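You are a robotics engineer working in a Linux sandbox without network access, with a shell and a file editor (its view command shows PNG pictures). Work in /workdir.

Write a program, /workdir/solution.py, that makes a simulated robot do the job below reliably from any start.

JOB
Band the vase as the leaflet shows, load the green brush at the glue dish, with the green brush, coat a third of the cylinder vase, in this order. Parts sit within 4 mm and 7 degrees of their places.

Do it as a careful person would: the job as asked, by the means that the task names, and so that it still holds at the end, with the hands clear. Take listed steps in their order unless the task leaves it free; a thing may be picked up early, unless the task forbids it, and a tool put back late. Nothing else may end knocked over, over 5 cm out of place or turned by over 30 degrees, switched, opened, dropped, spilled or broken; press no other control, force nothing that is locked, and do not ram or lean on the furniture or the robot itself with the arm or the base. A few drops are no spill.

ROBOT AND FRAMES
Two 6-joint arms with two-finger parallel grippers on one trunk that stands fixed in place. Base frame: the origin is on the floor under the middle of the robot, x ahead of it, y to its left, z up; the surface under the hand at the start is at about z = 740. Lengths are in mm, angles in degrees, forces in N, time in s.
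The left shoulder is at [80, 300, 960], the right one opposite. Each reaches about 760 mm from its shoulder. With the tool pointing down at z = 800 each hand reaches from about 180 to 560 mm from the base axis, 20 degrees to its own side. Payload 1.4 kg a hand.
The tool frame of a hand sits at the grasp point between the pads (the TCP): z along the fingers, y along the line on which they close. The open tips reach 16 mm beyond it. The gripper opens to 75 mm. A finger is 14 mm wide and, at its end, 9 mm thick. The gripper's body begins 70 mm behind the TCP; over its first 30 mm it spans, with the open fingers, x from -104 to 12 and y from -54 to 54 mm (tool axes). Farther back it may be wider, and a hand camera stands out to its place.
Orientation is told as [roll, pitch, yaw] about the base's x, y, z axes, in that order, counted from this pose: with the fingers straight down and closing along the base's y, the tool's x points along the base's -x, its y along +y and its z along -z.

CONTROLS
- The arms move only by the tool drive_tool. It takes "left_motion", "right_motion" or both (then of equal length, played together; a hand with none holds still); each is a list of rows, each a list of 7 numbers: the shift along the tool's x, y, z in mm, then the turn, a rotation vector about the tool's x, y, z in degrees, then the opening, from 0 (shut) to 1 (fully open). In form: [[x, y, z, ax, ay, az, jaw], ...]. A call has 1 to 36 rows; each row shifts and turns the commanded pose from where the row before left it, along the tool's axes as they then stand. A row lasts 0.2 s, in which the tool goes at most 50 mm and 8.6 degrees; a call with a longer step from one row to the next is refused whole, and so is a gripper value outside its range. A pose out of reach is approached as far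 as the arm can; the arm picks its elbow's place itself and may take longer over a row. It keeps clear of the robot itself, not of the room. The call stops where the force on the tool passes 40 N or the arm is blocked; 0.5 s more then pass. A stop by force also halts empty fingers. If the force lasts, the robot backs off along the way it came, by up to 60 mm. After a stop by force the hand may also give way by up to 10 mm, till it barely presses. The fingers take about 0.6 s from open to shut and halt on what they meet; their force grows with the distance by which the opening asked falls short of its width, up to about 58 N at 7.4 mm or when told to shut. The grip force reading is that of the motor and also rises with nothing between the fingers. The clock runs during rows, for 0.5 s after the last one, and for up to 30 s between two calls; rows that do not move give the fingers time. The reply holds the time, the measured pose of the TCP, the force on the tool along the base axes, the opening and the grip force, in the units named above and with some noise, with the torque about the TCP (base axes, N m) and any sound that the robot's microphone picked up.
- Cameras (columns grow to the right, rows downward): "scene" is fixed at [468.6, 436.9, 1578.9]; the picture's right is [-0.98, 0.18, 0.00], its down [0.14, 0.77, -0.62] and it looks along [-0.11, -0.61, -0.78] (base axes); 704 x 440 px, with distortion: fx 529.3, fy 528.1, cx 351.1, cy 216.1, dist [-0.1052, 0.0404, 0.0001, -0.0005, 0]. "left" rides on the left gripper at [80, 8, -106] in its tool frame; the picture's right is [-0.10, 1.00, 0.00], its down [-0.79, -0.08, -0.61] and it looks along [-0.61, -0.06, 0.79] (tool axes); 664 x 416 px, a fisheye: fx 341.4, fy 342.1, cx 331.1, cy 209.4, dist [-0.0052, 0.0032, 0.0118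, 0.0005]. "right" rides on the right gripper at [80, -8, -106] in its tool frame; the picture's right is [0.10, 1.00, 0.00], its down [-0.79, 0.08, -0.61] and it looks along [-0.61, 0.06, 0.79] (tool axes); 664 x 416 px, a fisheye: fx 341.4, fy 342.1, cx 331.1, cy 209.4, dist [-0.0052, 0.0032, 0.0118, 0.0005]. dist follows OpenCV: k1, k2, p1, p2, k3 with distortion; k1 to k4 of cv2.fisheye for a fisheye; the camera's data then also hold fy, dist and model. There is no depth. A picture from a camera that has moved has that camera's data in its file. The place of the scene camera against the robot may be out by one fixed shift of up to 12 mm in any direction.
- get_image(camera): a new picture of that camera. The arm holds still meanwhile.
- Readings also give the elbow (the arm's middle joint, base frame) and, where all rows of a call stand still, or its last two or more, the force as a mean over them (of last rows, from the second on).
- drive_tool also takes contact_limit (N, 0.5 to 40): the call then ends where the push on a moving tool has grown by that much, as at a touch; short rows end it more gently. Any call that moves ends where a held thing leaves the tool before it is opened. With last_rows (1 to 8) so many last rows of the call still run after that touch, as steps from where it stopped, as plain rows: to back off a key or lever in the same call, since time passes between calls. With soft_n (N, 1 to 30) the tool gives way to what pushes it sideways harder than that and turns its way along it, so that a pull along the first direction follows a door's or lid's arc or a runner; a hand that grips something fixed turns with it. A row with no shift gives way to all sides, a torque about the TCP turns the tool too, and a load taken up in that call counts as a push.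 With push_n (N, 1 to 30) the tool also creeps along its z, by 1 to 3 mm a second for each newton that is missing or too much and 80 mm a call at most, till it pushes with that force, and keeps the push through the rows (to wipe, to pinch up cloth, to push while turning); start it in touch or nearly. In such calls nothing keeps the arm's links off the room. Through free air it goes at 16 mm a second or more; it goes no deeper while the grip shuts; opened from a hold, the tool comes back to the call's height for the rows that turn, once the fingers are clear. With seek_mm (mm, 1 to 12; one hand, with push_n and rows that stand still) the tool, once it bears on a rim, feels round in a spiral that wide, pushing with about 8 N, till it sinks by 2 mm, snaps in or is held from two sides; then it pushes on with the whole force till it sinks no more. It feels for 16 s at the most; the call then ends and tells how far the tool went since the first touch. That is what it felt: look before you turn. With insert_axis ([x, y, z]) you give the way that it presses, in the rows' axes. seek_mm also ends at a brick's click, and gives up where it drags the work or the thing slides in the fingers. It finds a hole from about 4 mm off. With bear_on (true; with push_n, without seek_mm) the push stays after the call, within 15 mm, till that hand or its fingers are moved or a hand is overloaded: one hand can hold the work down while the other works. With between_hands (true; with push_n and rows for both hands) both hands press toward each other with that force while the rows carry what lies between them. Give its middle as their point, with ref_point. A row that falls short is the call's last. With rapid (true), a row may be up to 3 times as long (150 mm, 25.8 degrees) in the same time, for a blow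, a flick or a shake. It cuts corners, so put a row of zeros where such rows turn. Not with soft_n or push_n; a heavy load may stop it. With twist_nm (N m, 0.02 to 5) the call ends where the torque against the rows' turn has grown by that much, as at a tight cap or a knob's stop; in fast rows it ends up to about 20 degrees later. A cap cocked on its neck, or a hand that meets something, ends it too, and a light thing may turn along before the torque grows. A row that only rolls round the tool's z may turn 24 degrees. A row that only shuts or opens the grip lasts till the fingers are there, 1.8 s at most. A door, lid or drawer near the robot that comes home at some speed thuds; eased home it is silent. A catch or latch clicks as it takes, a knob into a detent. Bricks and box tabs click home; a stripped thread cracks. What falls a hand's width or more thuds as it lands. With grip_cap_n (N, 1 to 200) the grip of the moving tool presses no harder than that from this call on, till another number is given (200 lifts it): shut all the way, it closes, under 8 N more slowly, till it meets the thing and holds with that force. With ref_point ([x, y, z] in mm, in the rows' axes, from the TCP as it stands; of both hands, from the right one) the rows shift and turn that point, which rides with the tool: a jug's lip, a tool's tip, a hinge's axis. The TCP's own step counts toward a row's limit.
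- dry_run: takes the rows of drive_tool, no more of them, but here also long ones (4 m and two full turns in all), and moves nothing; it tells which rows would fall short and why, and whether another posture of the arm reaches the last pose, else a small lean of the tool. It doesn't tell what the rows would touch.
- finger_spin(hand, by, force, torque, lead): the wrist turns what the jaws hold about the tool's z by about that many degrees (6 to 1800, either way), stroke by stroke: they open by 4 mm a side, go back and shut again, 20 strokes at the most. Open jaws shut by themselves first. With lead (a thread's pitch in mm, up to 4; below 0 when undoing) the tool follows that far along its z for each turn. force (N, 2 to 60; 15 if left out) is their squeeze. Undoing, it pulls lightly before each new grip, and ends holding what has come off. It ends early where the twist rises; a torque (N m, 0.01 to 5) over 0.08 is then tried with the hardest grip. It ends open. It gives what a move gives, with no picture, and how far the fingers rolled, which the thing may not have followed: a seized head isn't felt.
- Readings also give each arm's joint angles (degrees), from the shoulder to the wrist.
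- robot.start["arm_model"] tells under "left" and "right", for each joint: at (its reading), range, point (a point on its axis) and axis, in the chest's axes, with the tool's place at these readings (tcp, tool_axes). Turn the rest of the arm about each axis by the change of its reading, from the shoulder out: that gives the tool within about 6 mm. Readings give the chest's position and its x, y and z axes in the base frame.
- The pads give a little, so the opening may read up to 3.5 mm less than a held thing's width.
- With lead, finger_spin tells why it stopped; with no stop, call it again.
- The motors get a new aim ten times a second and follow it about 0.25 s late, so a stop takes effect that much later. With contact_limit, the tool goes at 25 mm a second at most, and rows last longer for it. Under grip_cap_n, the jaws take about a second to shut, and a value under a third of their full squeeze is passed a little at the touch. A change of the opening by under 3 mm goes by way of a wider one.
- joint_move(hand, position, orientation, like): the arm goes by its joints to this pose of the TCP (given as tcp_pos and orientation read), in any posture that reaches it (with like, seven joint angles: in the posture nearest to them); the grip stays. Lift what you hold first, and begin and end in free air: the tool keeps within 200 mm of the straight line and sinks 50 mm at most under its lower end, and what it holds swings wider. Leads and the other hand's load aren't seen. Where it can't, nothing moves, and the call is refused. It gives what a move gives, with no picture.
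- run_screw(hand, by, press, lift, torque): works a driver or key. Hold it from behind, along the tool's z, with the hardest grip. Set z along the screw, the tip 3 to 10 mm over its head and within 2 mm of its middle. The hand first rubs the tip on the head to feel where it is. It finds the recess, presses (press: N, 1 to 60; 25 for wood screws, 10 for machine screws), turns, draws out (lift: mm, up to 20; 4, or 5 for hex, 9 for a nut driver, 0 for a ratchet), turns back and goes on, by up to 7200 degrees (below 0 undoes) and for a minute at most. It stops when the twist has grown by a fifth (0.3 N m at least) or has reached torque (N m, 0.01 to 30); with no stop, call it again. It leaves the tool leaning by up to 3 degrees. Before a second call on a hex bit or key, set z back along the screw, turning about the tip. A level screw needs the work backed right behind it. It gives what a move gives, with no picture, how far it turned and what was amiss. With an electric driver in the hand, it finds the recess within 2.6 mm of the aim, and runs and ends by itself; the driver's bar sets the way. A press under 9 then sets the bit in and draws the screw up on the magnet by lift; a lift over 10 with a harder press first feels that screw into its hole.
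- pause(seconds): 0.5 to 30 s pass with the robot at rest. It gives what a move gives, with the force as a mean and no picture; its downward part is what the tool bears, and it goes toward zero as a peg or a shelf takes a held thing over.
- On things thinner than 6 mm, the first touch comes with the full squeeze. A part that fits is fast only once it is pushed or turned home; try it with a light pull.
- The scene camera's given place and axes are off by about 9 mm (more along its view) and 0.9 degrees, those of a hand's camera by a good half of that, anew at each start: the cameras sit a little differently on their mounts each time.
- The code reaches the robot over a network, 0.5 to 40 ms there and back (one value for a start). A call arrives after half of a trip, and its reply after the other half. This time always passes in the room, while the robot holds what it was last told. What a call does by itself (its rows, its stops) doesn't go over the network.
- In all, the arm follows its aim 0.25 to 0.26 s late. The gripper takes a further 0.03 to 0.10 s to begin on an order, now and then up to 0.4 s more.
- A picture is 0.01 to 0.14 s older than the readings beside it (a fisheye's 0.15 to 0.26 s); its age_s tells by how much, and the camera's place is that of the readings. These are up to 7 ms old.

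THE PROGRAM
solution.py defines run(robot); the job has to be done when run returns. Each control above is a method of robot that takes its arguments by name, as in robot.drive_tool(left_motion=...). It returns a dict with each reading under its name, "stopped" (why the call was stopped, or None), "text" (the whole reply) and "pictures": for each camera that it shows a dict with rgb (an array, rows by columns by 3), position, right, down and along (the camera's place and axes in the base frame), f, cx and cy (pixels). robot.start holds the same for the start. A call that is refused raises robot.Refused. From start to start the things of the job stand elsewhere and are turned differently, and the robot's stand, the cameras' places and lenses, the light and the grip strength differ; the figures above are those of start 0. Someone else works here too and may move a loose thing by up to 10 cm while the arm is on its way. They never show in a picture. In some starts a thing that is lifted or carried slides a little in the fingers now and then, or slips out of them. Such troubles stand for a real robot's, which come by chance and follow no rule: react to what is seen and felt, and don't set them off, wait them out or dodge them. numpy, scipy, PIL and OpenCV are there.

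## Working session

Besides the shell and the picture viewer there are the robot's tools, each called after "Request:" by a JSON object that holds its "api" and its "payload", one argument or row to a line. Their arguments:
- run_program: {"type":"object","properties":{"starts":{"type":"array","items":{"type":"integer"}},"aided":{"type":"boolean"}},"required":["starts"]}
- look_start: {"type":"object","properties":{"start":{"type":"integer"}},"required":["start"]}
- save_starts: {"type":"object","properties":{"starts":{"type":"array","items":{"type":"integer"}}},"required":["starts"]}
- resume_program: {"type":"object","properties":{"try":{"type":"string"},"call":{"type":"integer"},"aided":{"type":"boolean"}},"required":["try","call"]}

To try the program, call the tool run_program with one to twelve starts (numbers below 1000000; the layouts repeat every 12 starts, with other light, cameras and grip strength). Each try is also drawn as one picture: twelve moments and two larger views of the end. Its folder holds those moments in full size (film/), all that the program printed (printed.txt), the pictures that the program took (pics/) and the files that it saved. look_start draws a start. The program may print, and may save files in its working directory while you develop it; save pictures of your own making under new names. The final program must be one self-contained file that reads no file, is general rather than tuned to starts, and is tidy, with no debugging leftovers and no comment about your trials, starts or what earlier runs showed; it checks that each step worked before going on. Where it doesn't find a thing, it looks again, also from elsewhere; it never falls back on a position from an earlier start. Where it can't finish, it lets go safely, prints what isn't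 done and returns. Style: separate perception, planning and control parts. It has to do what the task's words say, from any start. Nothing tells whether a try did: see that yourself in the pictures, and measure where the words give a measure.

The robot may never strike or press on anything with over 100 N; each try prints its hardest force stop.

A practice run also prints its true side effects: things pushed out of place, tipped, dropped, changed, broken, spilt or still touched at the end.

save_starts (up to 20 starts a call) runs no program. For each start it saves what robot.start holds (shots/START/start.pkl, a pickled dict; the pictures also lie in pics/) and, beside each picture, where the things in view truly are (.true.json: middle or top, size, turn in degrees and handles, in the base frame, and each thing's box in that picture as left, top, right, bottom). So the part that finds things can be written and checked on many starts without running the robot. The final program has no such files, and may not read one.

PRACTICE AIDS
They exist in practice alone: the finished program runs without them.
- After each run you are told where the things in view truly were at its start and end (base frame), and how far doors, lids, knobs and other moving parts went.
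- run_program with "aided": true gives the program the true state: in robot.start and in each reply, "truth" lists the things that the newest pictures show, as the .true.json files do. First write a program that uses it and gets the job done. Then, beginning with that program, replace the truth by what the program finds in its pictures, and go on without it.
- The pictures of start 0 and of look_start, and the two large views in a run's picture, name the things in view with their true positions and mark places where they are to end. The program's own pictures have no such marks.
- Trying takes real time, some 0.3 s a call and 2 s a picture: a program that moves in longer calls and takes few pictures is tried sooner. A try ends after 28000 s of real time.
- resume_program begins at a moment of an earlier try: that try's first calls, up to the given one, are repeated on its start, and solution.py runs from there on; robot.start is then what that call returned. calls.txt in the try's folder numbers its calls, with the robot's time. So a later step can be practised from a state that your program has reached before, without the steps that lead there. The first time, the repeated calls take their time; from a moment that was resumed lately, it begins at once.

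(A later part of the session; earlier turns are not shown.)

```bash
cd /workdir; cat src/30_view.py src/35_shapes.py
```

```text
# ======================================================================================
# Perception: pictures and outlines
# ======================================================================================

OPPONENT = np.array([[0.33, 0.45, 0.22], [-0.9, 0.0, 0.9], [-0.5, 1.0, -0.5]], np.float32)
ANY, BRIGHTER, BLUER, GREENER = np.zeros(3), X, Y, Z
PIXEL_SPREAD, CHANCE_SUPPORT = 1.0, 0.2


class View:
    """One picture, with its camera's lens and pose and the gradients that outlines are matched to."""

    def __init__(self, picture):
        left, _, right = np.linalg.svd(np.column_stack([picture["right"], picture["down"], picture["along"]]))
        self.given = pose(left @ right, picture["position"])
        self.pose, self.posture = self.given, None
        self.focal = np.array([picture["f"], picture.get("fy", picture["f"])])
        self.centre = np.array([picture["cx"], picture["cy"]])
        self.lens = np.r_[picture.get("dist", []), np.zeros(5)]
        self.fisheye = picture.get("model") == "fisheye"
        rgb = np.asarray(picture["rgb"], np.float32)
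        self.height, self.width = rgb.shape[:2]
        brightness = rgb.min(axis=2)
        low, high = np.percentile(brightness, [86, 98])
        bright = rgb[(brightness >= low) & (brightness <= high)]
        unclipped = bright[bright.max(axis=1) < 252]
        self.white = np.maximum(np.median(unclipped if len(unclipped) > 500 else bright, axis=0), 20)
        self.rgb = cv2.GaussianBlur(rgb / self.white, (0, 0), 0.5)
        self.colour = self.rgb @ OPPONENT.T
        self.colour[..., 1:] = cv2.GaussianBlur(self.colour[..., 1:], (0, 0), 0.9)
        gain = 1 / (8 * np.sqrt(np.maximum(cv2.blur(self.colour[..., 0], (7, 7)), 0.15)))[..., None]
        self.dx = cv2.Sobel(self.colour, cv2.CV_32F, 1, 0) * gain
        self.dy = cv2.Sobel(self.colour, cv2.CV_32F, 0, 1) * gain
        self.free = np.zeros((self.height, self.width), np.uint8)
        self.free[2:-2, 2:-2] = 1
        self.open_to = np.full((self.height, self.width), 9999, np.float32)

    @property
    def eye(self):
        return self.pose[:3, 3]

    def project(self, points):
        """Pixels of points in the base frame; points out of the lens's field go far outside."""
        p = local(self.pose, points)
        across = np.hypot(p[..., 0], p[..., 1]) + 1e-9
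        angle = np.arctan2(across, p[..., 2])
        k = self.lens
        if self.fisheye:
            a = np.minimum(angle, 1.35) ** 2
            plane = p[..., :2] * (angle * (1 + a * (k[0] + a * (k[1] + a * (k[2] + a * k[3])))) / across)[..., None]
        else:
            plane = p[..., :2] * (np.tan(np.minimum(angle, 1.1)) / across)[..., None]
            x, y = plane[..., 0], plane[..., 1]
            r = x * x + y * y
            skew = np.stack([2 * k[2] * x * y + k[3] * (r + 2 * x * x), k[2] * (r + 2 * y * y) + 2 * k[3] * x * y], -1)
            r = np.minimum(r, 1.0)
            plane = plane * (1 + r * (k[0] + r * (k[1] + r * k[4])))[..., None] + skew
        return plane * self.focal + self.centre

    def rays(self, pixels):
        """Unit directions, in the base frame, in which these pixels look."""
        plane = (np.asarray(pixels, float) - self.centre) / self.focal
        bent = np.linalg.norm(plane, axis=-1) + 1e-9
        true, k = bent, self.lens
        for _ in range(8):
            a = true * true
            true = bent / (1 + a * (k[0] + a * (k[1] + (a * (k[2] + a * k[3]) if self.fisheye else a * k[4]))))
        angle = true if self.fisheye else np.arctan(true)
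        ray = np.concatenate([plane * (np.sin(angle) / bent)[..., None], np.cos(angle)[..., None]], -1)
        return ray @ self.pose[:3, :3].T

    def on_level(self, pixels, z):
        rays = self.rays(pixels)
        return self.eye + rays * ((z - self.eye[2]) / np.minimum(rays[..., 2], -1e-3))[..., None]

    def sample(self, image, pixels, smooth=True):
        """Values of an image of this view at pixels of any shape; zero outside of it."""
        flat = np.asarray(pixels, np.float32).reshape(-1, 2)
        count = len(flat)
        grid = np.zeros((count // 1024 + 1, 1024, 2), np.float32)
        grid.reshape(-1, 2)[:count] = flat
        values = cv2.remap(image, grid, None, cv2.INTER_LINEAR if smooth else cv2.INTER_NEAREST)
        return values.reshape(grid.size // 2, -1)[:count].reshape(np.shape(pixels)[:-1] + image.shape[2:])

    def sees(self, points, pixels=None):
        pixels = self.project(points) if pixels is None else pixels
        offsets = points - self.eye
        return self.sample(self.open_to * self.free, pixels, smooth=False) ** 2 > dot(offsets, offsets)

    def hide(self, points, margin=2):
        """Mark what a convex body covers as not to be looked at."""
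        pixels = np.clip(self.project(points), -2000, 2000)
        hull = cv2.convexHull(np.round(pixels).astype(np.int32))
        cv2.fillConvexPoly(self.free, hull, 0)
        cv2.polylines(self.free, [hull], True, 0, 2 * margin + 1)

    def hide_behind_balls(self, balls):
        """Mark what lies behind some balls (x, y, z, radius) as not in sight."""
        seen = local(self.pose, balls[:, :3])
        distances = np.linalg.norm(seen, axis=1)
        radii = 1.15 * self.focal[0] * balls[:, 3] / (distances if self.fisheye else seen[:, 2]) + 1
        pixels = self.project(balls[:, :3])
        for k in np.argsort(-distances):
            if seen[k, 2] > balls[k, 3]:
                cv2.circle(self.open_to, np.round(pixels[k]).astype(int).tolist(), round(radii[k]), float(distances[k]), -1)

    def hide_behind_boxes(self, boxes):
        """Mark what lies behind some boxes as not in sight."""
        rays = self.rays(np.mgrid[1.5:self.width:4, 1.5:self.height:4].T)
        for box in boxes:
            origin, ways = local(box.frame, self.eye), rays @ box.frame[:3, :3] + 1e-9
            walls = np.array([-box.half - origin, box.half - origin])[:, None, None] / ways
            entering, leaving = walls.min(0).max(-1), walls.max(0).min(-1)
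            distances = np.where((entering > 0) & (entering < leaving), entering, 9999).astype(np.float32)
            self.open_to = np.minimum(self.open_to, cv2.resize(distances, self.free.shape[::-1], interpolation=cv2.INTER_NEAREST))

    def edge_strength(self, pixels, normals, change):
        """How much of an edge lies across the normals: of the given change of colour, or of any if that is zero."""
        dx, dy = self.sample(self.dx, pixels), self.sample(self.dy, pixels)
        nx, ny = normals[..., :1].astype(np.float32), normals[..., 1:].astype(np.float32)
        across, along = dx * nx + dy * ny, dy * nx - dx * ny
        any_change = np.sqrt(dot(across, across)) - 0.7 * np.sqrt(dot(along, along))
        this_change = dot(across, change) - 0.7 * np.abs(dot(along, change))
        strength = np.where(change.any(axis=-1), this_change, any_change)
        return np.maximum(strength, 0) * self.sample(self.free, pixels, smooth=False)


@dataclass
class Outline:
    """Points on a thing's visible edges, in its own frame.

    `change` is how the colour changes toward the side that `outward` points to, and `contrast` is
    the edge strength from which an edge counts as half sure."""
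    points: np.ndarray
    tangents: np.ndarray
    outward: np.ndarray
    change: np.ndarray
    contrast: np.ndarray

    @staticmethod
    def of(points, tangents, outward, change=ANY, contrast=0.015, keep=True):
        count = len(points)
        parts = [np.broadcast_to(v, (count, 3)) for v in (points, tangents, outward, change)]
        parts.append(np.broadcast_to(contrast, count))
        return Outline(*(part[np.broadcast_to(keep, count)] for part in parts))

    @staticmethod
    def line(a, b, count, outward, **style):
        share = (np.arange(count)[:, None] + 0.5) / count
        a, b = np.asarray(a, float), np.asarray(b, float)
        return Outline.of(a + (b - a) * share, unit(b - a), outward, **style)

    @staticmethod
    def join(outlines):
        return Outline(*(np.concatenate(parts) for parts in zip(*(vars(o).values() for o in outlines))))

    def only(self, keep):
        return Outline(*(part[keep] for part in vars(self).values()))

    def at(self, frame):
        rotation = frame[:3, :3].T
        return replace(self, points=carry(frame, self.points), tangents=self.tangents @ rotation, outward=self.outward @ rotation)

    def in_view(self, view, frame):
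        """The points' places, their pixels, and the picture's outward normals there."""
        points = carry(frame, self.points)
        pixels = view.project(points)
        along = unit(view.project(points + 0.5 * self.tangents @ frame[:3, :3].T) - pixels)
        normals = np.stack([along[:, 1], -along[:, 0]], axis=1)
        beyond = view.project(points + 0.5 * self.outward @ frame[:3, :3].T) - pixels
        return points, pixels, normals * np.where((beyond * normals).sum(1) < 0, -1, 1)[:, None]


@dataclass
class Match:
    """A pose fitted to pictures: `support` is the share of the seen outline that met an edge."""
    pose: np.ndarray
    support: float = 0.0
    seen: int = 0
    information: np.ndarray = field(default_factory=lambda: np.zeros((6, 6)))

    @property
    def evidence(self):
        """How many more outline points met an edge than would by chance; it ranks rival poses of one thing."""
        return (self.support - CHANCE_SUPPORT) * self.seen

    @property
    def merit(self):
        """How far the match stands out from chance."""
        return self.evidence / math.sqrt(self.seen + 1e-9)

    def outdoes(self, other):
        return self.evidence > 1.1 * max(other.evidence, 0) + 1.5

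    def covariance_at(self, point, prior):
        """How uncertain the fit leaves a point of the thing."""
        about = transport(self.pose[:3, 3], point)[:3]
        return about @ np.linalg.solve(np.eye(6) + prior @ self.information / PIXEL_SPREAD ** 2, prior) @ about.T


def edges_near(view, outline, frame, covariance, peaks=5):
    """For each outline point: its pixel shift per step of the frame, and the edges along its normal."""
    points, pixels, normals = outline.in_view(view, frame)
    slope = np.stack([((view.project(points + 0.2 * axis) - pixels) * normals).sum(1) for axis in (X, Y, Z)], 1) / 0.2
    jacobian = np.c_[slope, np.cross(points - frame[:3, 3], slope) * RAD]
    visible = view.sees(points, pixels)
    jacobian, pixels, normals, outline = jacobian[visible], pixels[visible], normals[visible], outline.only(visible)
    if not visible.any():
        return jacobian, np.zeros((0, peaks)), np.zeros((0, peaks))
    reach = np.clip(2.5 * np.sqrt(np.einsum("ni,ij,nj->n", jacobian, covariance, jacobian)) + 2, 3, 60)
    offsets = np.arange(-math.ceil(reach.max()), math.ceil(reach.max()) + 0.5)
    probes = pixels[:, None] + offsets[:, None] * normals[:, None]
    tangents = normals[:, None, ::-1] * [1, -1]
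    profile = sum(view.edge_strength(probes + side * tangents, normals[:, None], outline.change[:, None])
                  for side in (-1, 0, 1)) / 3
    before, here, after = profile[:, :-2], profile[:, 1:-1], profile[:, 2:]
    places = offsets[1:-1] + 0.5 * (before - after) / np.minimum(before - 2 * here + after, -1e-9)
    crest = (here >= before) & (here > after) & (np.abs(offsets[1:-1]) <= reach[:, None])
    sureness = crest * here ** 2 / (here ** 2 + outline.contrast[:, None] ** 2)
    best = np.argsort(-sureness, axis=1)[:, :peaks]
    sureness = np.take_along_axis(sureness, best, 1)
    return jacobian, np.where(sureness > 0, np.take_along_axis(places, best, 1), 0), sureness


def best_step(jacobian, places, sureness, mean, covariance, tries):
    """The step, near `mean`, that lays most outline points on edges. Also gives each point's weight."""
    precision = np.linalg.inv(covariance)
    draws = np.random.default_rng(0).standard_normal((tries, 6)) @ np.linalg.cholesky(covariance).T
    steps = np.vstack([np.zeros(6), mean, mean + draws])
    spread = float(np.sqrt(np.einsum("ni,ij,nj->n", jacobian, covariance, jacobian).mean()))
    widths = np.geomspace(max(spread / 3, 1.0) if tries else 1.0, 0.6, 7)
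    for width, kept in zip(widths, (60, 30, 15, 8, 4, 2, 1)):
        for _ in range(2):
            gaps = places - (steps @ jacobian.T)[..., None]
            votes = sureness * np.exp(-0.5 * np.minimum((gaps / width) ** 2, 40))
            pick = votes.argmax(2)[..., None]
            weights = np.take_along_axis(votes, pick, 2)[..., 0]
            cost = 0.5 * np.einsum("ki,ij,kj->k", steps - mean, precision, steps - mean)
            order = np.argsort(cost - weights.sum(1))[:kept]
            weights, aims = weights[order], places[np.arange(len(places)), pick[order, :, 0]]
            normal = np.einsum("kn,ni,nj->kij", weights / width ** 2, jacobian, jacobian, optimize=True) + precision
            right = (weights * aims / width ** 2) @ jacobian + precision @ mean
            steps = np.linalg.solve(normal, right[..., None])[..., 0]
    return steps[0], weights[0]


def align(views, shape, guess, spread, tries=300):
    """Fit a shape's pose to the edges in some views.

    shape(eye) gives the Outline as seen from a point in the shape's frame. spread is the guess's
    uncertainty: six standard deviations or their covariance."""
    covariance = np.diag(np.square(spread)) if np.ndim(spread) == 1 else spread
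    covariance = covariance + 1e-6 * np.eye(6)
    match = Match(guess)
    for scale, draws in ((1.0, tries), (0.1, tries // 3), (0.0, 0)):
        frame = match.pose
        found = [edges_near(v, shape(local(frame, v.eye)), frame, covariance * scale) for v in views]
        jacobian, places, sureness = (np.concatenate(part) for part in zip(*found))
        if len(jacobian) < 8:
            return Match(guess)
        step, weights = best_step(jacobian, places, sureness, difference(guess, frame), covariance, draws)
        match = Match(nudged(frame, step), float(weights.mean()), len(weights), (jacobian.T * weights) @ jacobian)
    return match



def spread_about(pivot, spread, frame):
    """Covariance of a frame that shifts and turns with these standard deviations in a pivot's frame."""
    about = transport(pivot[:3, 3], frame[:3, 3]) @ np.kron(np.eye(2), pivot[:3, :3])
    return about @ np.diag(np.square(spread)) @ about.T



# ======================================================================================
# Perception: what the things look like
# ======================================================================================

TABLE_Z = 740.0
BOARD_Z, BOARD_HALF, BOARD_RIM = 748.0, np.array([200.0, 110.0]), 2.2


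def finger_shape(hand, opening):
    """The fingers' outline as the hand's camera sees it, in the tool frame."""
    outer = np.array([(7.5, 2.1, 13.4), (7.5, 6.8, -12.7), (7.5, 22.5, -50.5)])
    inner = np.array([(0.1, 0, 15.4), (-4.1, 0, 15.2), (-16.4, 0, 1.6), (-43.1, 0, -39.0)])
    tip = np.array([(7.5, 0.3, 13.7), (7.5, 1.7, 13.7)])
    style = dict(change=BRIGHTER, contrast=0.04)
    lines = []
    for side in (-1, 1):
        for corners, counts, outward in ((outer, (12, 24), side * Y), (inner, (4, 12, 10), -side * Y), (tip, (3,), Z)):
            corners = (corners + opening / 2 * Y) * [1, side, 1]
            lines += [Outline.line(a, b, count, outward, **style) for a, b, count in zip(corners, corners[1:], counts)]
    side = SIDE[hand]
    lines.append(Outline.line((7.5, side * (opening / 2 - 15), -63.9), (7.5, side * (opening / 2 - 30), -63.9), 8, Z, **style))
    lines.append(Outline.line((0.6, -side, -70.55), (0.6, -13 * side, -70.55), 8, Z, **style))
    outline = Outline.join(lines)
    return lambda eye: outline


def rectangle_sides(half):
    corners = np.c_[np.multiply(half, [[1, 1], [-1, 1], [-1, -1], [1, -1]]), np.zeros(4)]
    return [(a, b, np.cross(unit(b - a), Z)) for a, b in zip(corners, np.roll(corners, -1, axis=0))]


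def board_shape(eye):
    """The board's far edges against the table and the near edges of its felt; the frame is on its top."""
    lines = []
    for a, b, outward in rectangle_sides(BOARD_HALF):
        count = int(length(b - a) / 6)
        if (eye - a) @ outward > -0.1 * eye[2]:
            inset = BOARD_RIM * outward
            lines.append(Outline.line(a - inset, b - inset, count, outward, change=-BLUER, contrast=0.015))
        else:
            lines.append(Outline.line(a, b, count, outward, change=unit(BRIGHTER - BLUER), contrast=0.04))
    return Outline.join(lines)


NEAR, FAR, ROUND = (0, 80), (80, 180), (0, 180)


def circle(eye, radius, z, count, arc=ROUND, **style):
    """A circle about z, or the part of it that lies between two angles from the eye's side."""
    turns = (np.arange(count) + 0.5) / count * 360 - 180
    angles = (heading(eye) + turns[(abs(turns) >= arc[0]) & (abs(turns) <= arc[1])]) * RAD
    outward = np.c_[np.cos(angles), np.sin(angles), np.zeros(len(angles))]
    return Outline.of(radius * outward + z * Z, np.cross(Z, outward), outward, **style)


def flanks(eye, radius, bottom, top, count, **style):
    """The two lines along which the eye grazes a cylinder about z."""
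    spread = math.degrees(math.acos(min(radius / max(math.hypot(eye[0], eye[1]), 1e-6), 1)))
    sides = [direction(heading(eye) + sign * spread) for sign in (-1, 1)]
    return Outline.join(Outline.line(radius * side + bottom * Z, radius * side + top * Z, count, side, keep=spread > 45, **style)
                        for side in sides)


def elevation_of(eye, z):
    return math.degrees(math.atan2(eye[2] - z, math.hypot(eye[0], eye[1])))


def band_shape(height, rim, bore):
    def shape(eye):
        above = elevation_of(eye, height)
        return Outline.join([
            flanks(eye, 29.5, 2, height - 2, 4 if above > 25 else 8, contrast=0.025),
            circle(eye, 29.5, 0, 36, NEAR, contrast=0.02, keep=above < 68),
            circle(eye, rim, height, 44, NEAR, change=-BRIGHTER, contrast=0.03, keep=above > 8),
            circle(eye, rim, height, 44, FAR if above > 0 else NEAR, contrast=0.03),
            circle(eye, bore, height, 44, change=BRIGHTER, contrast=0.03, keep=above > 14)])
    return shape


def vase_shape(eye):
    above = elevation_of(eye, 145)
    glass = dict(change=unit(BRIGHTER + BLUER), contrast=0.02)
    return Outline.join([
        flanks(eye, 25.1, 3, 142, 24, **glass),
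        circle(eye, 24.3, 0, 40, NEAR if elevation_of(eye, 0) > 0 else FAR, contrast=0.015),
        circle(eye, 22.0, 8.7, 30, NEAR if elevation_of(eye, 8.7) > 0 else FAR, **glass),
        circle(eye, 25.2, 145, 40, FAR if above > 0 else NEAR, contrast=0.015),
        circle(eye, 24.8, 145, 40, NEAR, change=-BRIGHTER, contrast=0.012, keep=above > 8)])


def pedestal_shape(eye):
    above = elevation_of(eye, 64)
    return Outline.join([
        circle(eye, 51.6, 0, 64, NEAR, contrast=0.015),
        circle(eye, 51.5, 5.9, 64, (80, 125), contrast=0.015),
        flanks(eye, 31.0, 50, 62, 4, contrast=0.015),
        circle(eye, 30.1, 47.7, 30, NEAR, change=BRIGHTER, contrast=0.012),
        circle(eye, 31.2, 64, 44, FAR, contrast=0.015, keep=above > 5),
        circle(eye, 31.2, 64, 44, NEAR, change=-BRIGHTER, contrast=0.012, keep=above > 12),
        circle(eye, 25.1, 64, 44, FAR, change=BRIGHTER, contrast=0.015, keep=above > 18),
        circle(eye, 26.1, 50.6, 44, (115, 180), change=-BRIGHTER, contrast=0.015, keep=above > 25)])


def lathed(sections):
    """Points on a body along x, from its elliptic sections: x, half width and half thickness."""
    angles = np.arange(20) * 18 * RAD
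    return (np.array(sections, float)[:, None] * np.c_[np.ones(20), np.cos(angles), np.sin(angles)]).reshape(-1, 3)


def silhouette(eye, bodies, count):
    """The outline that some convex bodies around the origin show together. Each is given by its points and its style."""
    sight = unit(-eye)
    side = unit(np.cross(sight, X + 1e-3 * Y))

    def flat(points):
        return ((points - eye) @ np.c_[side, np.cross(sight, side)] / ((points - eye) @ sight)[:, None]).astype(np.float32)

    hulls = [points[cv2.convexHull(flat(points), returnPoints=False)[:, 0]] for points, _ in bodies]
    spans = [np.linalg.norm(unit(np.roll(hull, -1, axis=0) - eye) - unit(hull - eye), axis=1) ** 0.7 for hull in hulls]
    spacing, outlines = sum(span.sum() for span in spans) / count, []
    for hull, span, (_, style) in zip(hulls, spans, bodies):
        ends = np.cumsum(span)
        marks = np.arange(spacing / 2, ends[-1], spacing)
        edge = np.searchsorted(ends, marks)
        along = (np.roll(hull, -1, axis=0) - hull)[edge]
        points = hull[edge] + along * (1 - (ends[edge] - marks) / span[edge])[:, None]
        outward = unit(np.cross(along, points - eye))
        others = [flat(other) for other in hulls if other is not hull]
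        clear = [all(cv2.pointPolygonTest(other, point.tolist(), False) < 0 for other in others) for point in flat(points + 0.3 * outward)]
        outlines.append(Outline.of(points, unit(along), outward, keep=np.array(clear, bool), **style))
    return Outline.join(outlines)


HANDLE = lathed([(x, radius, radius) for x, radius in ((-106.2, 0.9), (-104.2, 2.2), (-69, 3.62), (-29, 4.92), (11, 5.58), (43.2, 4.9))])
FERRULE = lathed([(43.2, 4.35, 4.35), (80.3, 9.6, 2.2)])
BRISTLES = lathed([(80.3, 9.6, 2.2), (94, 10.9, 2.2), (106.2, 10.1, 0.8)])
BRUSH_TIP, BRUSH_HALF_WIDTH, HANDLE_RADIUS = 106.0, 10.0, 5.4


def brush_shape(eye):
    """The brush, with x toward its bristles and z across their flat face."""
    across = unit(np.cross(X, eye))
    collar = 43.2 * X + 4.5 * np.cross(across, X)
    end_on = abs(unit(eye - collar)[0]) > 0.85
    plain = dict(contrast=0.02)
    green, gold = (plain, plain) if end_on else (dict(change=-GREENER, contrast=0.012), dict(change=BLUER, contrast=0.025))
    return Outline.join([silhouette(eye, [(HANDLE, green), (FERRULE, gold), (BRISTLES, plain)], 130),
                         Outline.line(collar - 2.5 * across, collar + 2.5 * across, 5, X, change=-BLUER, contrast=0.025, keep=not end_on)])


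def gripper_shape(hand, opening):
    """The front part of a hand's fingers as another camera sees it, in the tool frame."""
    def shape(eye):
        outline = silhouette(eye, [(hull, dict(change=BRIGHTER, contrast=0.03)) for hull in gripper_hulls(hand, opening)[:4]], 160)
        return outline.only(outline.points[:, 2] > -45)
    return shape


GLUE_HALF, GLUE_CORNER, GLUE_LEVEL = np.array([28.7, 57.7]), 18.4, 9.6
DISH_HALF, DISH_HEIGHT = np.array([32.0, 64.0]), 26.0


def dish_shape(eye):
    """The edge of the glue, which is bluer than the glass around it."""
    style = dict(change=-unit(BLUER + 0.25 * BRIGHTER), contrast=0.012)
    lines = []
    for a, b, outward in rectangle_sides(GLUE_HALF - GLUE_CORNER):
        corner = np.array([direction(heading(outward) + angle) for angle in (12, 34, 56, 78)])
        out = GLUE_CORNER * outward + GLUE_LEVEL * Z
        lines += [Outline.line(a + out, b + out, round(length(b - a) / 4), outward, **style),
                  Outline.of(b + GLUE_CORNER * corner + GLUE_LEVEL * Z, np.cross(Z, corner), corner, **style)]
    return Outline.join(lines)


LEAFLET_HALF_WIDTH, LEAFLET_LENGTH = 210.0, 297.0
LEAFLET_SHEET = pose(turn(61 * X), (0, 0, 6))


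def leaflet_shape(eye):
    """The sheet's edges, its ruled lines and its one large round figure; the frame is under its lower edge."""
    w, h = LEAFLET_HALF_WIDTH, LEAFLET_LENGTH
    lines = [Outline.line((-w, 0, 0), (w, 0, 0), 40, -Y, change=-BRIGHTER, contrast=0.03),
             Outline.line((-w, h, 0), (w, h, 0), 20, Y, change=-BRIGHTER, contrast=0.03),
             Outline.line((-200, 140, 0), (200, 140, 0), 30, Y, contrast=0.015),
             *(Outline.line((x, 8, 0), (x, 265, 0), 20, X, contrast=0.015) for x in (-w, -68, 68, w))]
    figure = circle(X, 51.5, 0, 30, change=BRIGHTER, contrast=0.03)
    return Outline.join([*lines, figure.at(pose(position=(135, 65, 0)))]).at(LEAFLET_SHEET)


@dataclass(eq=False)
class Kind:
    """What is known of a thing beforehand. A round thing's frame is at the middle of its foot, with z up its axis."""
    name: str
    shape: Callable
    solids: list
    radius: float = 0.0
    height: float = 0.0
    balls: np.ndarray = None
    weight: float = 0.0
    grip_width: float = 0.0

    def middle(self, frame):
        return carry(frame, self.height / 2 * Z)


def ball_ring(radius, z, size, count):
    return np.array([(*(radius * direction(angle) + z * Z), size) for angle in np.arange(count) * 360 / count])


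PEDESTAL = Kind("pedestal", pedestal_shape, [drum(52, 0, 11), drum(32, 0, 18), drum(20, 0, 48), drum(31.5, 47, 64)], 52, 64,
                np.vstack([ball_ring(46, 6, 6, 14), ball_ring(22, 55, 9, 8)]), 4.3, 62.0)
VASE = Kind("vase", vase_shape, [drum(25, 0, 145)], 25, 145,
            np.vstack([ball_row((0, 0, 25, 25), (0, 0, 120, 25), 5), ball_ring(18, 7, 7, 8), ball_ring(18, 138, 7, 8)]), 2.0, 49.4)
WIDE_BAND = Kind("wide band", band_shape(20, 29.5, 26.5), [drum(29, 0, 20)], 29, 20, ball_ring(20, 10, 10, 8), 0.3, 55.8)
LIPPED_BAND = Kind("lipped band", band_shape(16, 28.6, 21.5), [drum(29, 0, 16)], 29, 16, ball_ring(21, 8, 8, 8), 0.3, 55.8)
BRUSH = Kind("brush", brush_shape, [block((-106, -5, -5), (60, 5, 5)), block((60, -10, -4), (106, 10, 4))],
             balls=np.vstack([ball_row((-102, 0, 0, 4), (55, 0, 0, 6), 12), ball_row((70, 0, 0, 8), (98, 0, 0, 9), 3)]), weight=0.15)
DISH = Kind("glue dish", dish_shape, [block((*-DISH_HALF, 0), (*DISH_HALF, DISH_HEIGHT))])
LEAFLET = Kind("leaflet", leaflet_shape, [block((-212, -8, -50), (212, 299, 1)).at(LEAFLET_SHEET), block((-212, 60, 0), (212, 192, 100)),
                                          block((-212, 120, 0), (212, 192, 220))])
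BOARD_SOLIDS = [block((*-BOARD_HALF, -8), (*BOARD_HALF, 0)), block((-82, -100, 0), (-68, -60, 24)), block((18, -100, 0), (32, -60, 24))]
BRUSH_ON_RESTS = pose(position=(-12, -80, 23))
KINDS = (LEAFLET, PEDESTAL, VASE, WIDE_BAND, LIPPED_BAND, BRUSH, DISH)
SCREENS = {PEDESTAL: drum(31, 48, 63), WIDE_BAND: drum(30, 0, 20), LIPPED_BAND: drum(30, 0, 16)}


@dataclass
class Seat:
    """Where a part belongs on its base: the heights there at which its foot enters and comes to rest,
    and by how much it may miss the mouth."""
    base: Kind
    mouth: float
    rest: float
    slack: float


SEATS = {VASE: Seat(PEDESTAL, 64, 50, 1.5), WIDE_BAND: Seat(VASE, 145, 14, 0.8), LIPPED_BAND: Seat(VASE, 145, 132, 0.8)}


def shape_among(kinds, places):
    """The outline of some things as one shape, in the first one's frame, less what the others hide of it."""
    to_first = inverse(places[kinds[0]])

    def shape(eye):
        outlines = []
        for kind in kinds:
            frame = to_first @ places[kind]
            outline = kind.shape(local(frame, eye)).at(frame)
            sights = outline.points[:, None] + unit(eye - outline.points)[:, None] * np.arange(3, 100, 4)[:, None]
            for other in SCREENS.keys() & places.keys() - {kind}:
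                clear = SCREENS[other].at(to_first @ places[other]).distance(sights).min(axis=1) > 0
                outline, sights = outline.only(clear), sights[clear]
            outlines.append(outline)
        return Outline.join(outlines)
    return shape
```

```bash
cd /workdir; cat src/36_search.py src/40_calibration.py
```

```text
# ======================================================================================
# Perception: searching for things
# ======================================================================================

AREA_LOW, AREA_HIGH = np.array([100.0, -560.0]), np.array([900.0, 560.0])


def level_grid(low, high, spacing, z):
    """Points on a level, by rows of y and columns of x."""
    xs, ys = np.meshgrid(np.arange(low[0], high[0], spacing), np.arange(low[1], high[1], spacing))
    return np.stack([xs, ys, np.full(xs.shape, z)], axis=-1)


def find_board(views):
    """Roughly the board's pose, with its y away from the robot."""
    spacing = 4.0
    grid = level_grid(AREA_LOW, AREA_HIGH, spacing, BOARD_Z)
    evidence = np.zeros(grid.shape[:2], np.float32)
    for view in views:
        pixels = view.project(grid)
        light, blue, green = np.moveaxis(view.sample(view.colour, pixels), -1, 0)
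        felt = (blue > 0.16 * light) & (light > 0.22) & (np.abs(green) < 0.1 * light)
        evidence += (felt - 0.6 * (light > 0.7) * ~felt) * view.sees(grid, pixels)
    offsets = level_grid((-232, -232), (233, 233), spacing, 0)
    best, board = -np.inf, None
    for yaw in np.arange(-180, 0, 1.5):
        inside = np.clip((BOARD_HALF - np.abs(local(flat_pose(0, 0, 0, yaw), offsets)[..., :2])).min(-1) / spacing, 0, 1)
        scores = cv2.filter2D(np.clip(evidence, -1, 1), -1, (inside / inside.sum()).astype(np.float32), borderType=cv2.BORDER_CONSTANT)
        if scores.max() > best:
            best, board = scores.max(), flat_pose(*grid.reshape(-1, 3)[scores.argmax()], yaw)
    return board


USUAL_EYE = np.array([220.0, 0.0, 300.0])


def frames_of(rotations, positions):
    frames = np.zeros(np.shape(positions)[:-1] + (4, 4)) + np.eye(4)
    frames[..., :3, :3], frames[..., :3, 3] = rotations, positions
    return frames


def turns(vectors):
    return Rotation.from_rotvec(vectors, degrees=True).as_matrix()


def beyond_board(board, places):
    """How far places lie outside the board, and which way."""
    on_board = local(board, places)[..., :2]
    beyond = (on_board - np.clip(on_board, -BOARD_HALF, BOARD_HALF)) @ board[:3, :2].T
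    return np.linalg.norm(beyond, axis=-1), unit(beyond)


def on_ground(board, places):
    return np.c_[places[:, :2], np.where(beyond_board(board, places)[0] > 0, TABLE_Z, BOARD_Z)]


def standing(board, places, radius):
    """Poses of a round thing that stands at these places: on the board, on the table, or aslant on the board's edge."""
    gap, outward = beyond_board(board, places)
    slope = np.arcsin((BOARD_Z - TABLE_Z) / (radius + gap)) * ((gap > 0) & (gap < radius))
    height = np.where(gap > 0, TABLE_Z + radius * np.sin(slope), BOARD_Z)
    return frames_of(turns(np.cross(Z, outward) * slope[:, None] / RAD), np.c_[places[:, :2], height])


def lying(places, yaws):
    """Level poses at all these places with all these headings."""
    return frames_of(turns(np.outer(yaws, Z)), np.repeat(places[:, None], len(yaws), axis=1)).reshape(-1, 4, 4)


def toppled(board, leaflet):
    """Poses of the vase lying flat or leaning on the leaflet."""
    ground = on_ground(board, level_grid(AREA_LOW, AREA_HIGH, 10.0, TABLE_Z).reshape(-1, 3))
    poses = [lying(ground, np.arange(0, 360, 15)) @ pose(turn(90 * Y), (-VASE.height / 2, 0, VASE.radius))]
    if leaflet is not None:
        bases = lying(ground[np.abs(local(leaflet, ground)[:, 1] + 50) < 75], heading(leaflet[:3, 1]) + np.arange(-60, 61, 12))
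        for tilt in range(20, 76, 7):
            leaning = bases @ pose(turn(tilt * Y), VASE.radius * math.sin(tilt * RAD) * Z)
            rim = local(leaflet @ LEAFLET_SHEET, (leaning @ (0, 0, VASE.height, 1))[:, :3])
            poses.append(leaning[(np.abs(rim[:, 2] - 18) < 16) & (np.abs(rim[:, 0]) < LEAFLET_HALF_WIDTH + 20)])
    return np.concatenate(poses)


def most_coloured(views, places, colour, count):
    """The places that show most of a colour, in the views that see them."""
    total, seen = np.zeros(len(places)), np.zeros(len(places))
    for view in views:
        pixels = view.project(places)
        visible = view.sees(places, pixels)
        total += visible * colour(*view.sample(view.colour, pixels).T)
        seen += visible
    return places[np.argsort(-total / (seen + 0.7))[:count]]


def rough_scores(views, kind, frames, count, reach):
    """For many poses of a thing, how much better than chance some of its outline points find an edge within reach."""
    outline = kind.shape(USUAL_EYE)
    outline = outline.only(np.linspace(0, len(outline.points) - 1, min(count, len(outline.points))).astype(int))
    scores = np.zeros(len(frames))
    for view, first in itertools.product(views, range(0, len(frames), 4000)):
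        batch = frames[first:first + 4000]
        rotations, origins = batch[:, :3, :3], batch[:, :3, 3]
        if kind.radius:
            axes = rotations[:, :, 2]
            across = unit(np.cross(axes, view.eye - origins))
            rotations = np.stack([np.cross(across, axes), across, axes], axis=-1)
        points, tangents, outward = (part @ np.swapaxes(rotations, 1, 2) for part in (outline.points, outline.tangents, outline.outward))
        points = points + origins[:, None]
        pixels = view.project(points)
        visible = view.sees(points, pixels)
        along = unit(view.project((points + tangents)[visible]) - pixels[visible])
        facing = np.sign(dot(np.cross(tangents[visible], points[visible] - view.eye), outward[visible]))
        normals = along[:, ::-1] * [1, -1] * facing[:, None]
        which = np.nonzero(visible)
        strength = np.max([view.edge_strength(pixels[visible] + offset * normals, normals, outline.change[which[1]].astype(np.float32))
                           for offset in np.arange(-reach, reach + 1, 2)], axis=0)
        sureness = strength ** 2 / (strength ** 2 + outline.contrast[which[1]] ** 2)
        scores[first:first + 4000] += np.bincount(which[0], sureness - CHANCE_SUPPORT, len(batch))
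    return scores


def search(views, kind, frames, spread, count=4):
    """Matches of a thing near the few of these poses that the pictures bear out best, the best first."""
    frames = frames[np.argsort(-rough_scores(views, kind, frames, 16, 2))[:300]]
    steps = np.random.default_rng(0).normal(0, np.multiply(spread, 0.6), (6, len(frames), 6)).reshape(-1, 6)
    frames = np.tile(frames, (6, 1, 1))
    frames = frames_of(turns(steps[:, 3:]) @ frames[:, :3, :3], frames[:, :3, 3] + steps[:, :3])
    frames = frames[np.argsort(-rough_scores(views, kind, frames, 64, 1))]
    matches = []
    while len(frames) and len(matches) < count:
        matches.append(align(views, kind.shape, frames[0], spread, 150))
        long_axis = 2 if kind.radius else 0
        alike = (np.linalg.norm(frames[:, :3, 3] - frames[0, :3, 3], axis=1) < 14) & (frames[:, :3, long_axis] @ frames[0, :3, long_axis] > 0.9)
        frames = frames[~alike]
    return sorted(matches, key=lambda match: -match.merit)


def likely_poses(views, kind, board, leaflet):
    """Poses in which a thing may rest, and how far its true pose may be from the nearest of them."""
    places = level_grid(AREA_LOW, AREA_HIGH, 5.0, TABLE_Z).reshape(-1, 3)
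    if leaflet is not None:
        places = places[np.any(np.abs(local(leaflet, places)[:, :2] - (0, 95)) > (LEAFLET_HALF_WIDTH, 95), axis=1)]
    if kind is LEAFLET:
        places = carry(board, level_grid((-160, 105), (160, 235), 6.0, TABLE_Z - BOARD_Z).reshape(-1, 3))
        return lying(places, heading(board[:3, 0]) + np.arange(-15, 16, 2)), (4, 4, 1, 0.3, 0.3, 1.2)
    if kind is DISH:
        places = on_ground(board, places) + GLUE_LEVEL * Z
        places = most_coloured(views, places, lambda light, blue, green: light * (abs(blue - 0.085 * light) < 0.045 * light), 900)
        return lying(places - GLUE_LEVEL * Z, np.arange(0, 180, 7.5)), (3, 3, 1, 0.3, 0.3, 4)
    if kind is BRUSH:
        places = np.vstack([places + (dx, dx, z) for dx in (0, 2.5) for z in (6, 14, 22, 31)])
        places = most_coloured(views, places, lambda light, blue, green: np.minimum(green, 0.06), 400)
        return lying(places, np.arange(0, 360, 4)), (4, 4, 4, 5, 5, 2.5)
    slant = 200 / (kind.radius + kind.height)
    return standing(board, places, kind.radius), (3, 3, 2, slant, slant, 0)



# ======================================================================================
# Perception: where the hands and cameras truly are
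# ======================================================================================

BACKLASH = np.array([0.135, 0.04, 0.0, 0.07, 0.095, 0.2])
JOINT_FLEX = np.array([0.0, 0.0, -0.05, 0.5, 0.9, 0.0])
ARM_SPREAD = np.array([1.0, 1.0, 1.0, 2.0, 2.0, 2.8,        # the joints' zeros
                       0.0, 0.1, 0.15, 0.3, 0.3, 0.0,       # their flex, per N m
                       1.0, 1.0, 1.0, 0.35, 0.35, 0.35,     # the camera on its mount
                       5.0, 4.0, 3.0, 0.4, 0.6, 0.1]) + 1e-3  # the arm on the trunk
SCENE_SPREAD = np.array([9.0, 9.0, 10.0, 0.6, 0.6, 0.6])
POSTURE_SPREAD = np.array([0.6, 0.6, 0.6, 0.12, 0.12, 0.12])


@dataclass
class Posture:
    """An arm as its motors read, and on which side of its backlash (-1 to 1) each joint rests."""
    hand: str
    joints: np.ndarray
    side: np.ndarray = field(default_factory=lambda: np.zeros(6))
    opening: float = FULL_OPENING


class Calibration:
    """A Kalman filter over the arms' hidden errors, the scene camera's, and the board's place."""
    PART = {"left": slice(0, 24), "right": slice(24, 48), "scene": slice(48, 54), "board": slice(54, 57)}

    def __init__(self):
        self.state = np.zeros(57)
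        self.covariance = np.diag(np.r_[ARM_SPREAD, ARM_SPREAD, SCENE_SPREAD, 10, 10, 2.5] ** 2)
        self.mount = {hand: nominal_mount(hand) for hand in HANDS}
        self.mount_support = dict.fromkeys(HANDS, 0.0)
        self.board_settled = False

    @property
    def board(self):
        x, y, yaw = self.state[self.PART["board"]]
        return flat_pose(x, y, BOARD_Z, yaw)

    def frames(self, hand, joints, side=0.0):
        """The true frames of an arm's links and tool, for one posture or an array of them."""
        zeros, flex, mount, trunk = self.state[self.PART[hand]].reshape(4, 6)
        torques = gravity_torques(link_frames(hand, joints))
        frames = link_frames(hand, joints + zeros + (JOINT_FLEX + flex) * torques - BACKLASH * side)
        foot = pose(position=(60, 300 * SIDE[hand], 960))
        frames[..., 6, :, :] = frames[..., 6, :, :] @ nudged(self.mount[hand], mount) @ inverse(self.mount[hand])
        return nudged(foot, trunk) @ inverse(foot) @ frames

    def tool(self, posture):
        return self.frames(posture.hand, posture.joints, posture.side)[6]

    def joints_for(self, hand, tool, side=np.zeros(6), slack=0.0):
        """The motor angles that truly put the tool at a pose, or None."""
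        read = tool
        for _ in range(3):
            joints = solve_joints(hand, read, slack + 8)
            if joints is None:
                return None
            read = tool_pose(hand, joints) @ inverse(self.tool(Posture(hand, joints, side))) @ tool
        return solve_joints(hand, read, slack)

    def camera(self, view):
        """A camera's expected pose, and its step per unit of each number of the state."""
        posture, slopes = view.posture, np.zeros((6, len(self.state)))
        if posture is None:
            slopes[:, self.PART["scene"]] = np.eye(6)
            return nudged(view.given, self.state[self.PART["scene"]]), slopes
        camera = self.tool(posture) @ self.mount[posture.hand]
        frames = link_frames(posture.hand, posture.joints)
        joints = joint_jacobian(frames, camera[:3, 3])
        slopes[:, self.PART[posture.hand]] = np.c_[joints, joints * gravity_torques(frames), np.kron(np.eye(2), frames[-1][:3, :3]),
                                                   transport(frames[0][:3, 3], camera[:3, 3])]
        return camera, slopes

    def find_mount(self, view, posture):
        """Learn where the camera sits on the hand from how it sees the fingers."""
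        view.pose = nominal_mount(posture.hand)
        covariance = spread_about(pose(position=view.eye), (4.5, 3.5, 5.0, 0.3, 0.05, 0.3), pose())
        match = align([view], finger_shape(posture.hand, posture.opening), pose(), covariance, 900)
        if match.support > self.mount_support[posture.hand]:
            self.mount[posture.hand] = inverse(match.pose) @ view.pose
            self.mount_support[posture.hand] = match.support

    def learn(self, view):
        """Match the board in a view, update the state from it and set the view's true pose."""
        view.pose, slopes = self.camera(view)
        board = self.board
        about = transport(view.eye, board[:3, 3])
        seeming = -about @ slopes
        seeming[[0, 1, 5], np.arange(54, 57)] = 1
        own = np.diag(POSTURE_SPREAD ** 2) * (view.posture is not None)
        expected = seeming @ self.covariance @ seeming.T + about @ own @ about.T
        loose = np.trace(expected[:3, :3]) > 40
        match = align([view], board_shape, board, expected * 1.5, 1500 if loose else 100)
        if match.support < 0.5 or match.seen < (70 if loose else 30):
            return False
        step = difference(match.pose, board)
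        gain = np.linalg.solve(np.eye(6) + match.information @ expected / PIXEL_SPREAD ** 2, match.information / PIXEL_SPREAD ** 2)
        pull = np.linalg.solve(expected * 1.5 + 1e-6 * np.eye(6), step)
        pull = pull + gain @ (step - expected @ pull)
        if pull @ expected @ pull > 40:
            return False
        self.state = self.state + self.covariance @ seeming.T @ pull
        self.covariance = self.covariance - self.covariance @ seeming.T @ gain @ seeming @ self.covariance
        view.pose = nudged(self.camera(view)[0], -own @ about.T @ pull)
        return True

    def revise(self, view):
        """Set a view's pose by the board without learning from it. Tells whether the board was matched."""
        before = self.state, self.covariance
        matched = self.learn(view)
        self.state, self.covariance = before
        return matched

    def expect_board(self, views):
        """Forget the board's place, and take it roughly from some views."""
        part, board = self.PART["board"], find_board(views)
        self.state[part] = *board[:2, 3], heading(board[:3, 0])
        self.covariance[part] = self.covariance[:, part] = 0
        self.covariance[part, part] = np.diag(np.square([25.0, 25.0, 3.5]))

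    def settle_board(self, views):
        """Find the board's place from several views. It then counts as known, and all else is measured against it."""
        self.expect_board(views)
        before, outcomes = (self.state, self.covariance), []
        for first in range(len(views)):
            self.state, self.covariance = before
            outcomes.append((sum(self.learn(view) for view in views[first:] + views[:first]), self.state, self.covariance))
            if outcomes[-1][0] >= len(views) - 1:
                break
        _, self.state, covariance = max(outcomes, key=lambda outcome: outcome[0])
        across = covariance[:, self.PART["board"]]
        self.covariance = covariance - across @ np.linalg.solve(across[self.PART["board"]] + 1e-3 * np.eye(3), across.T)
        self.board_settled = True
```

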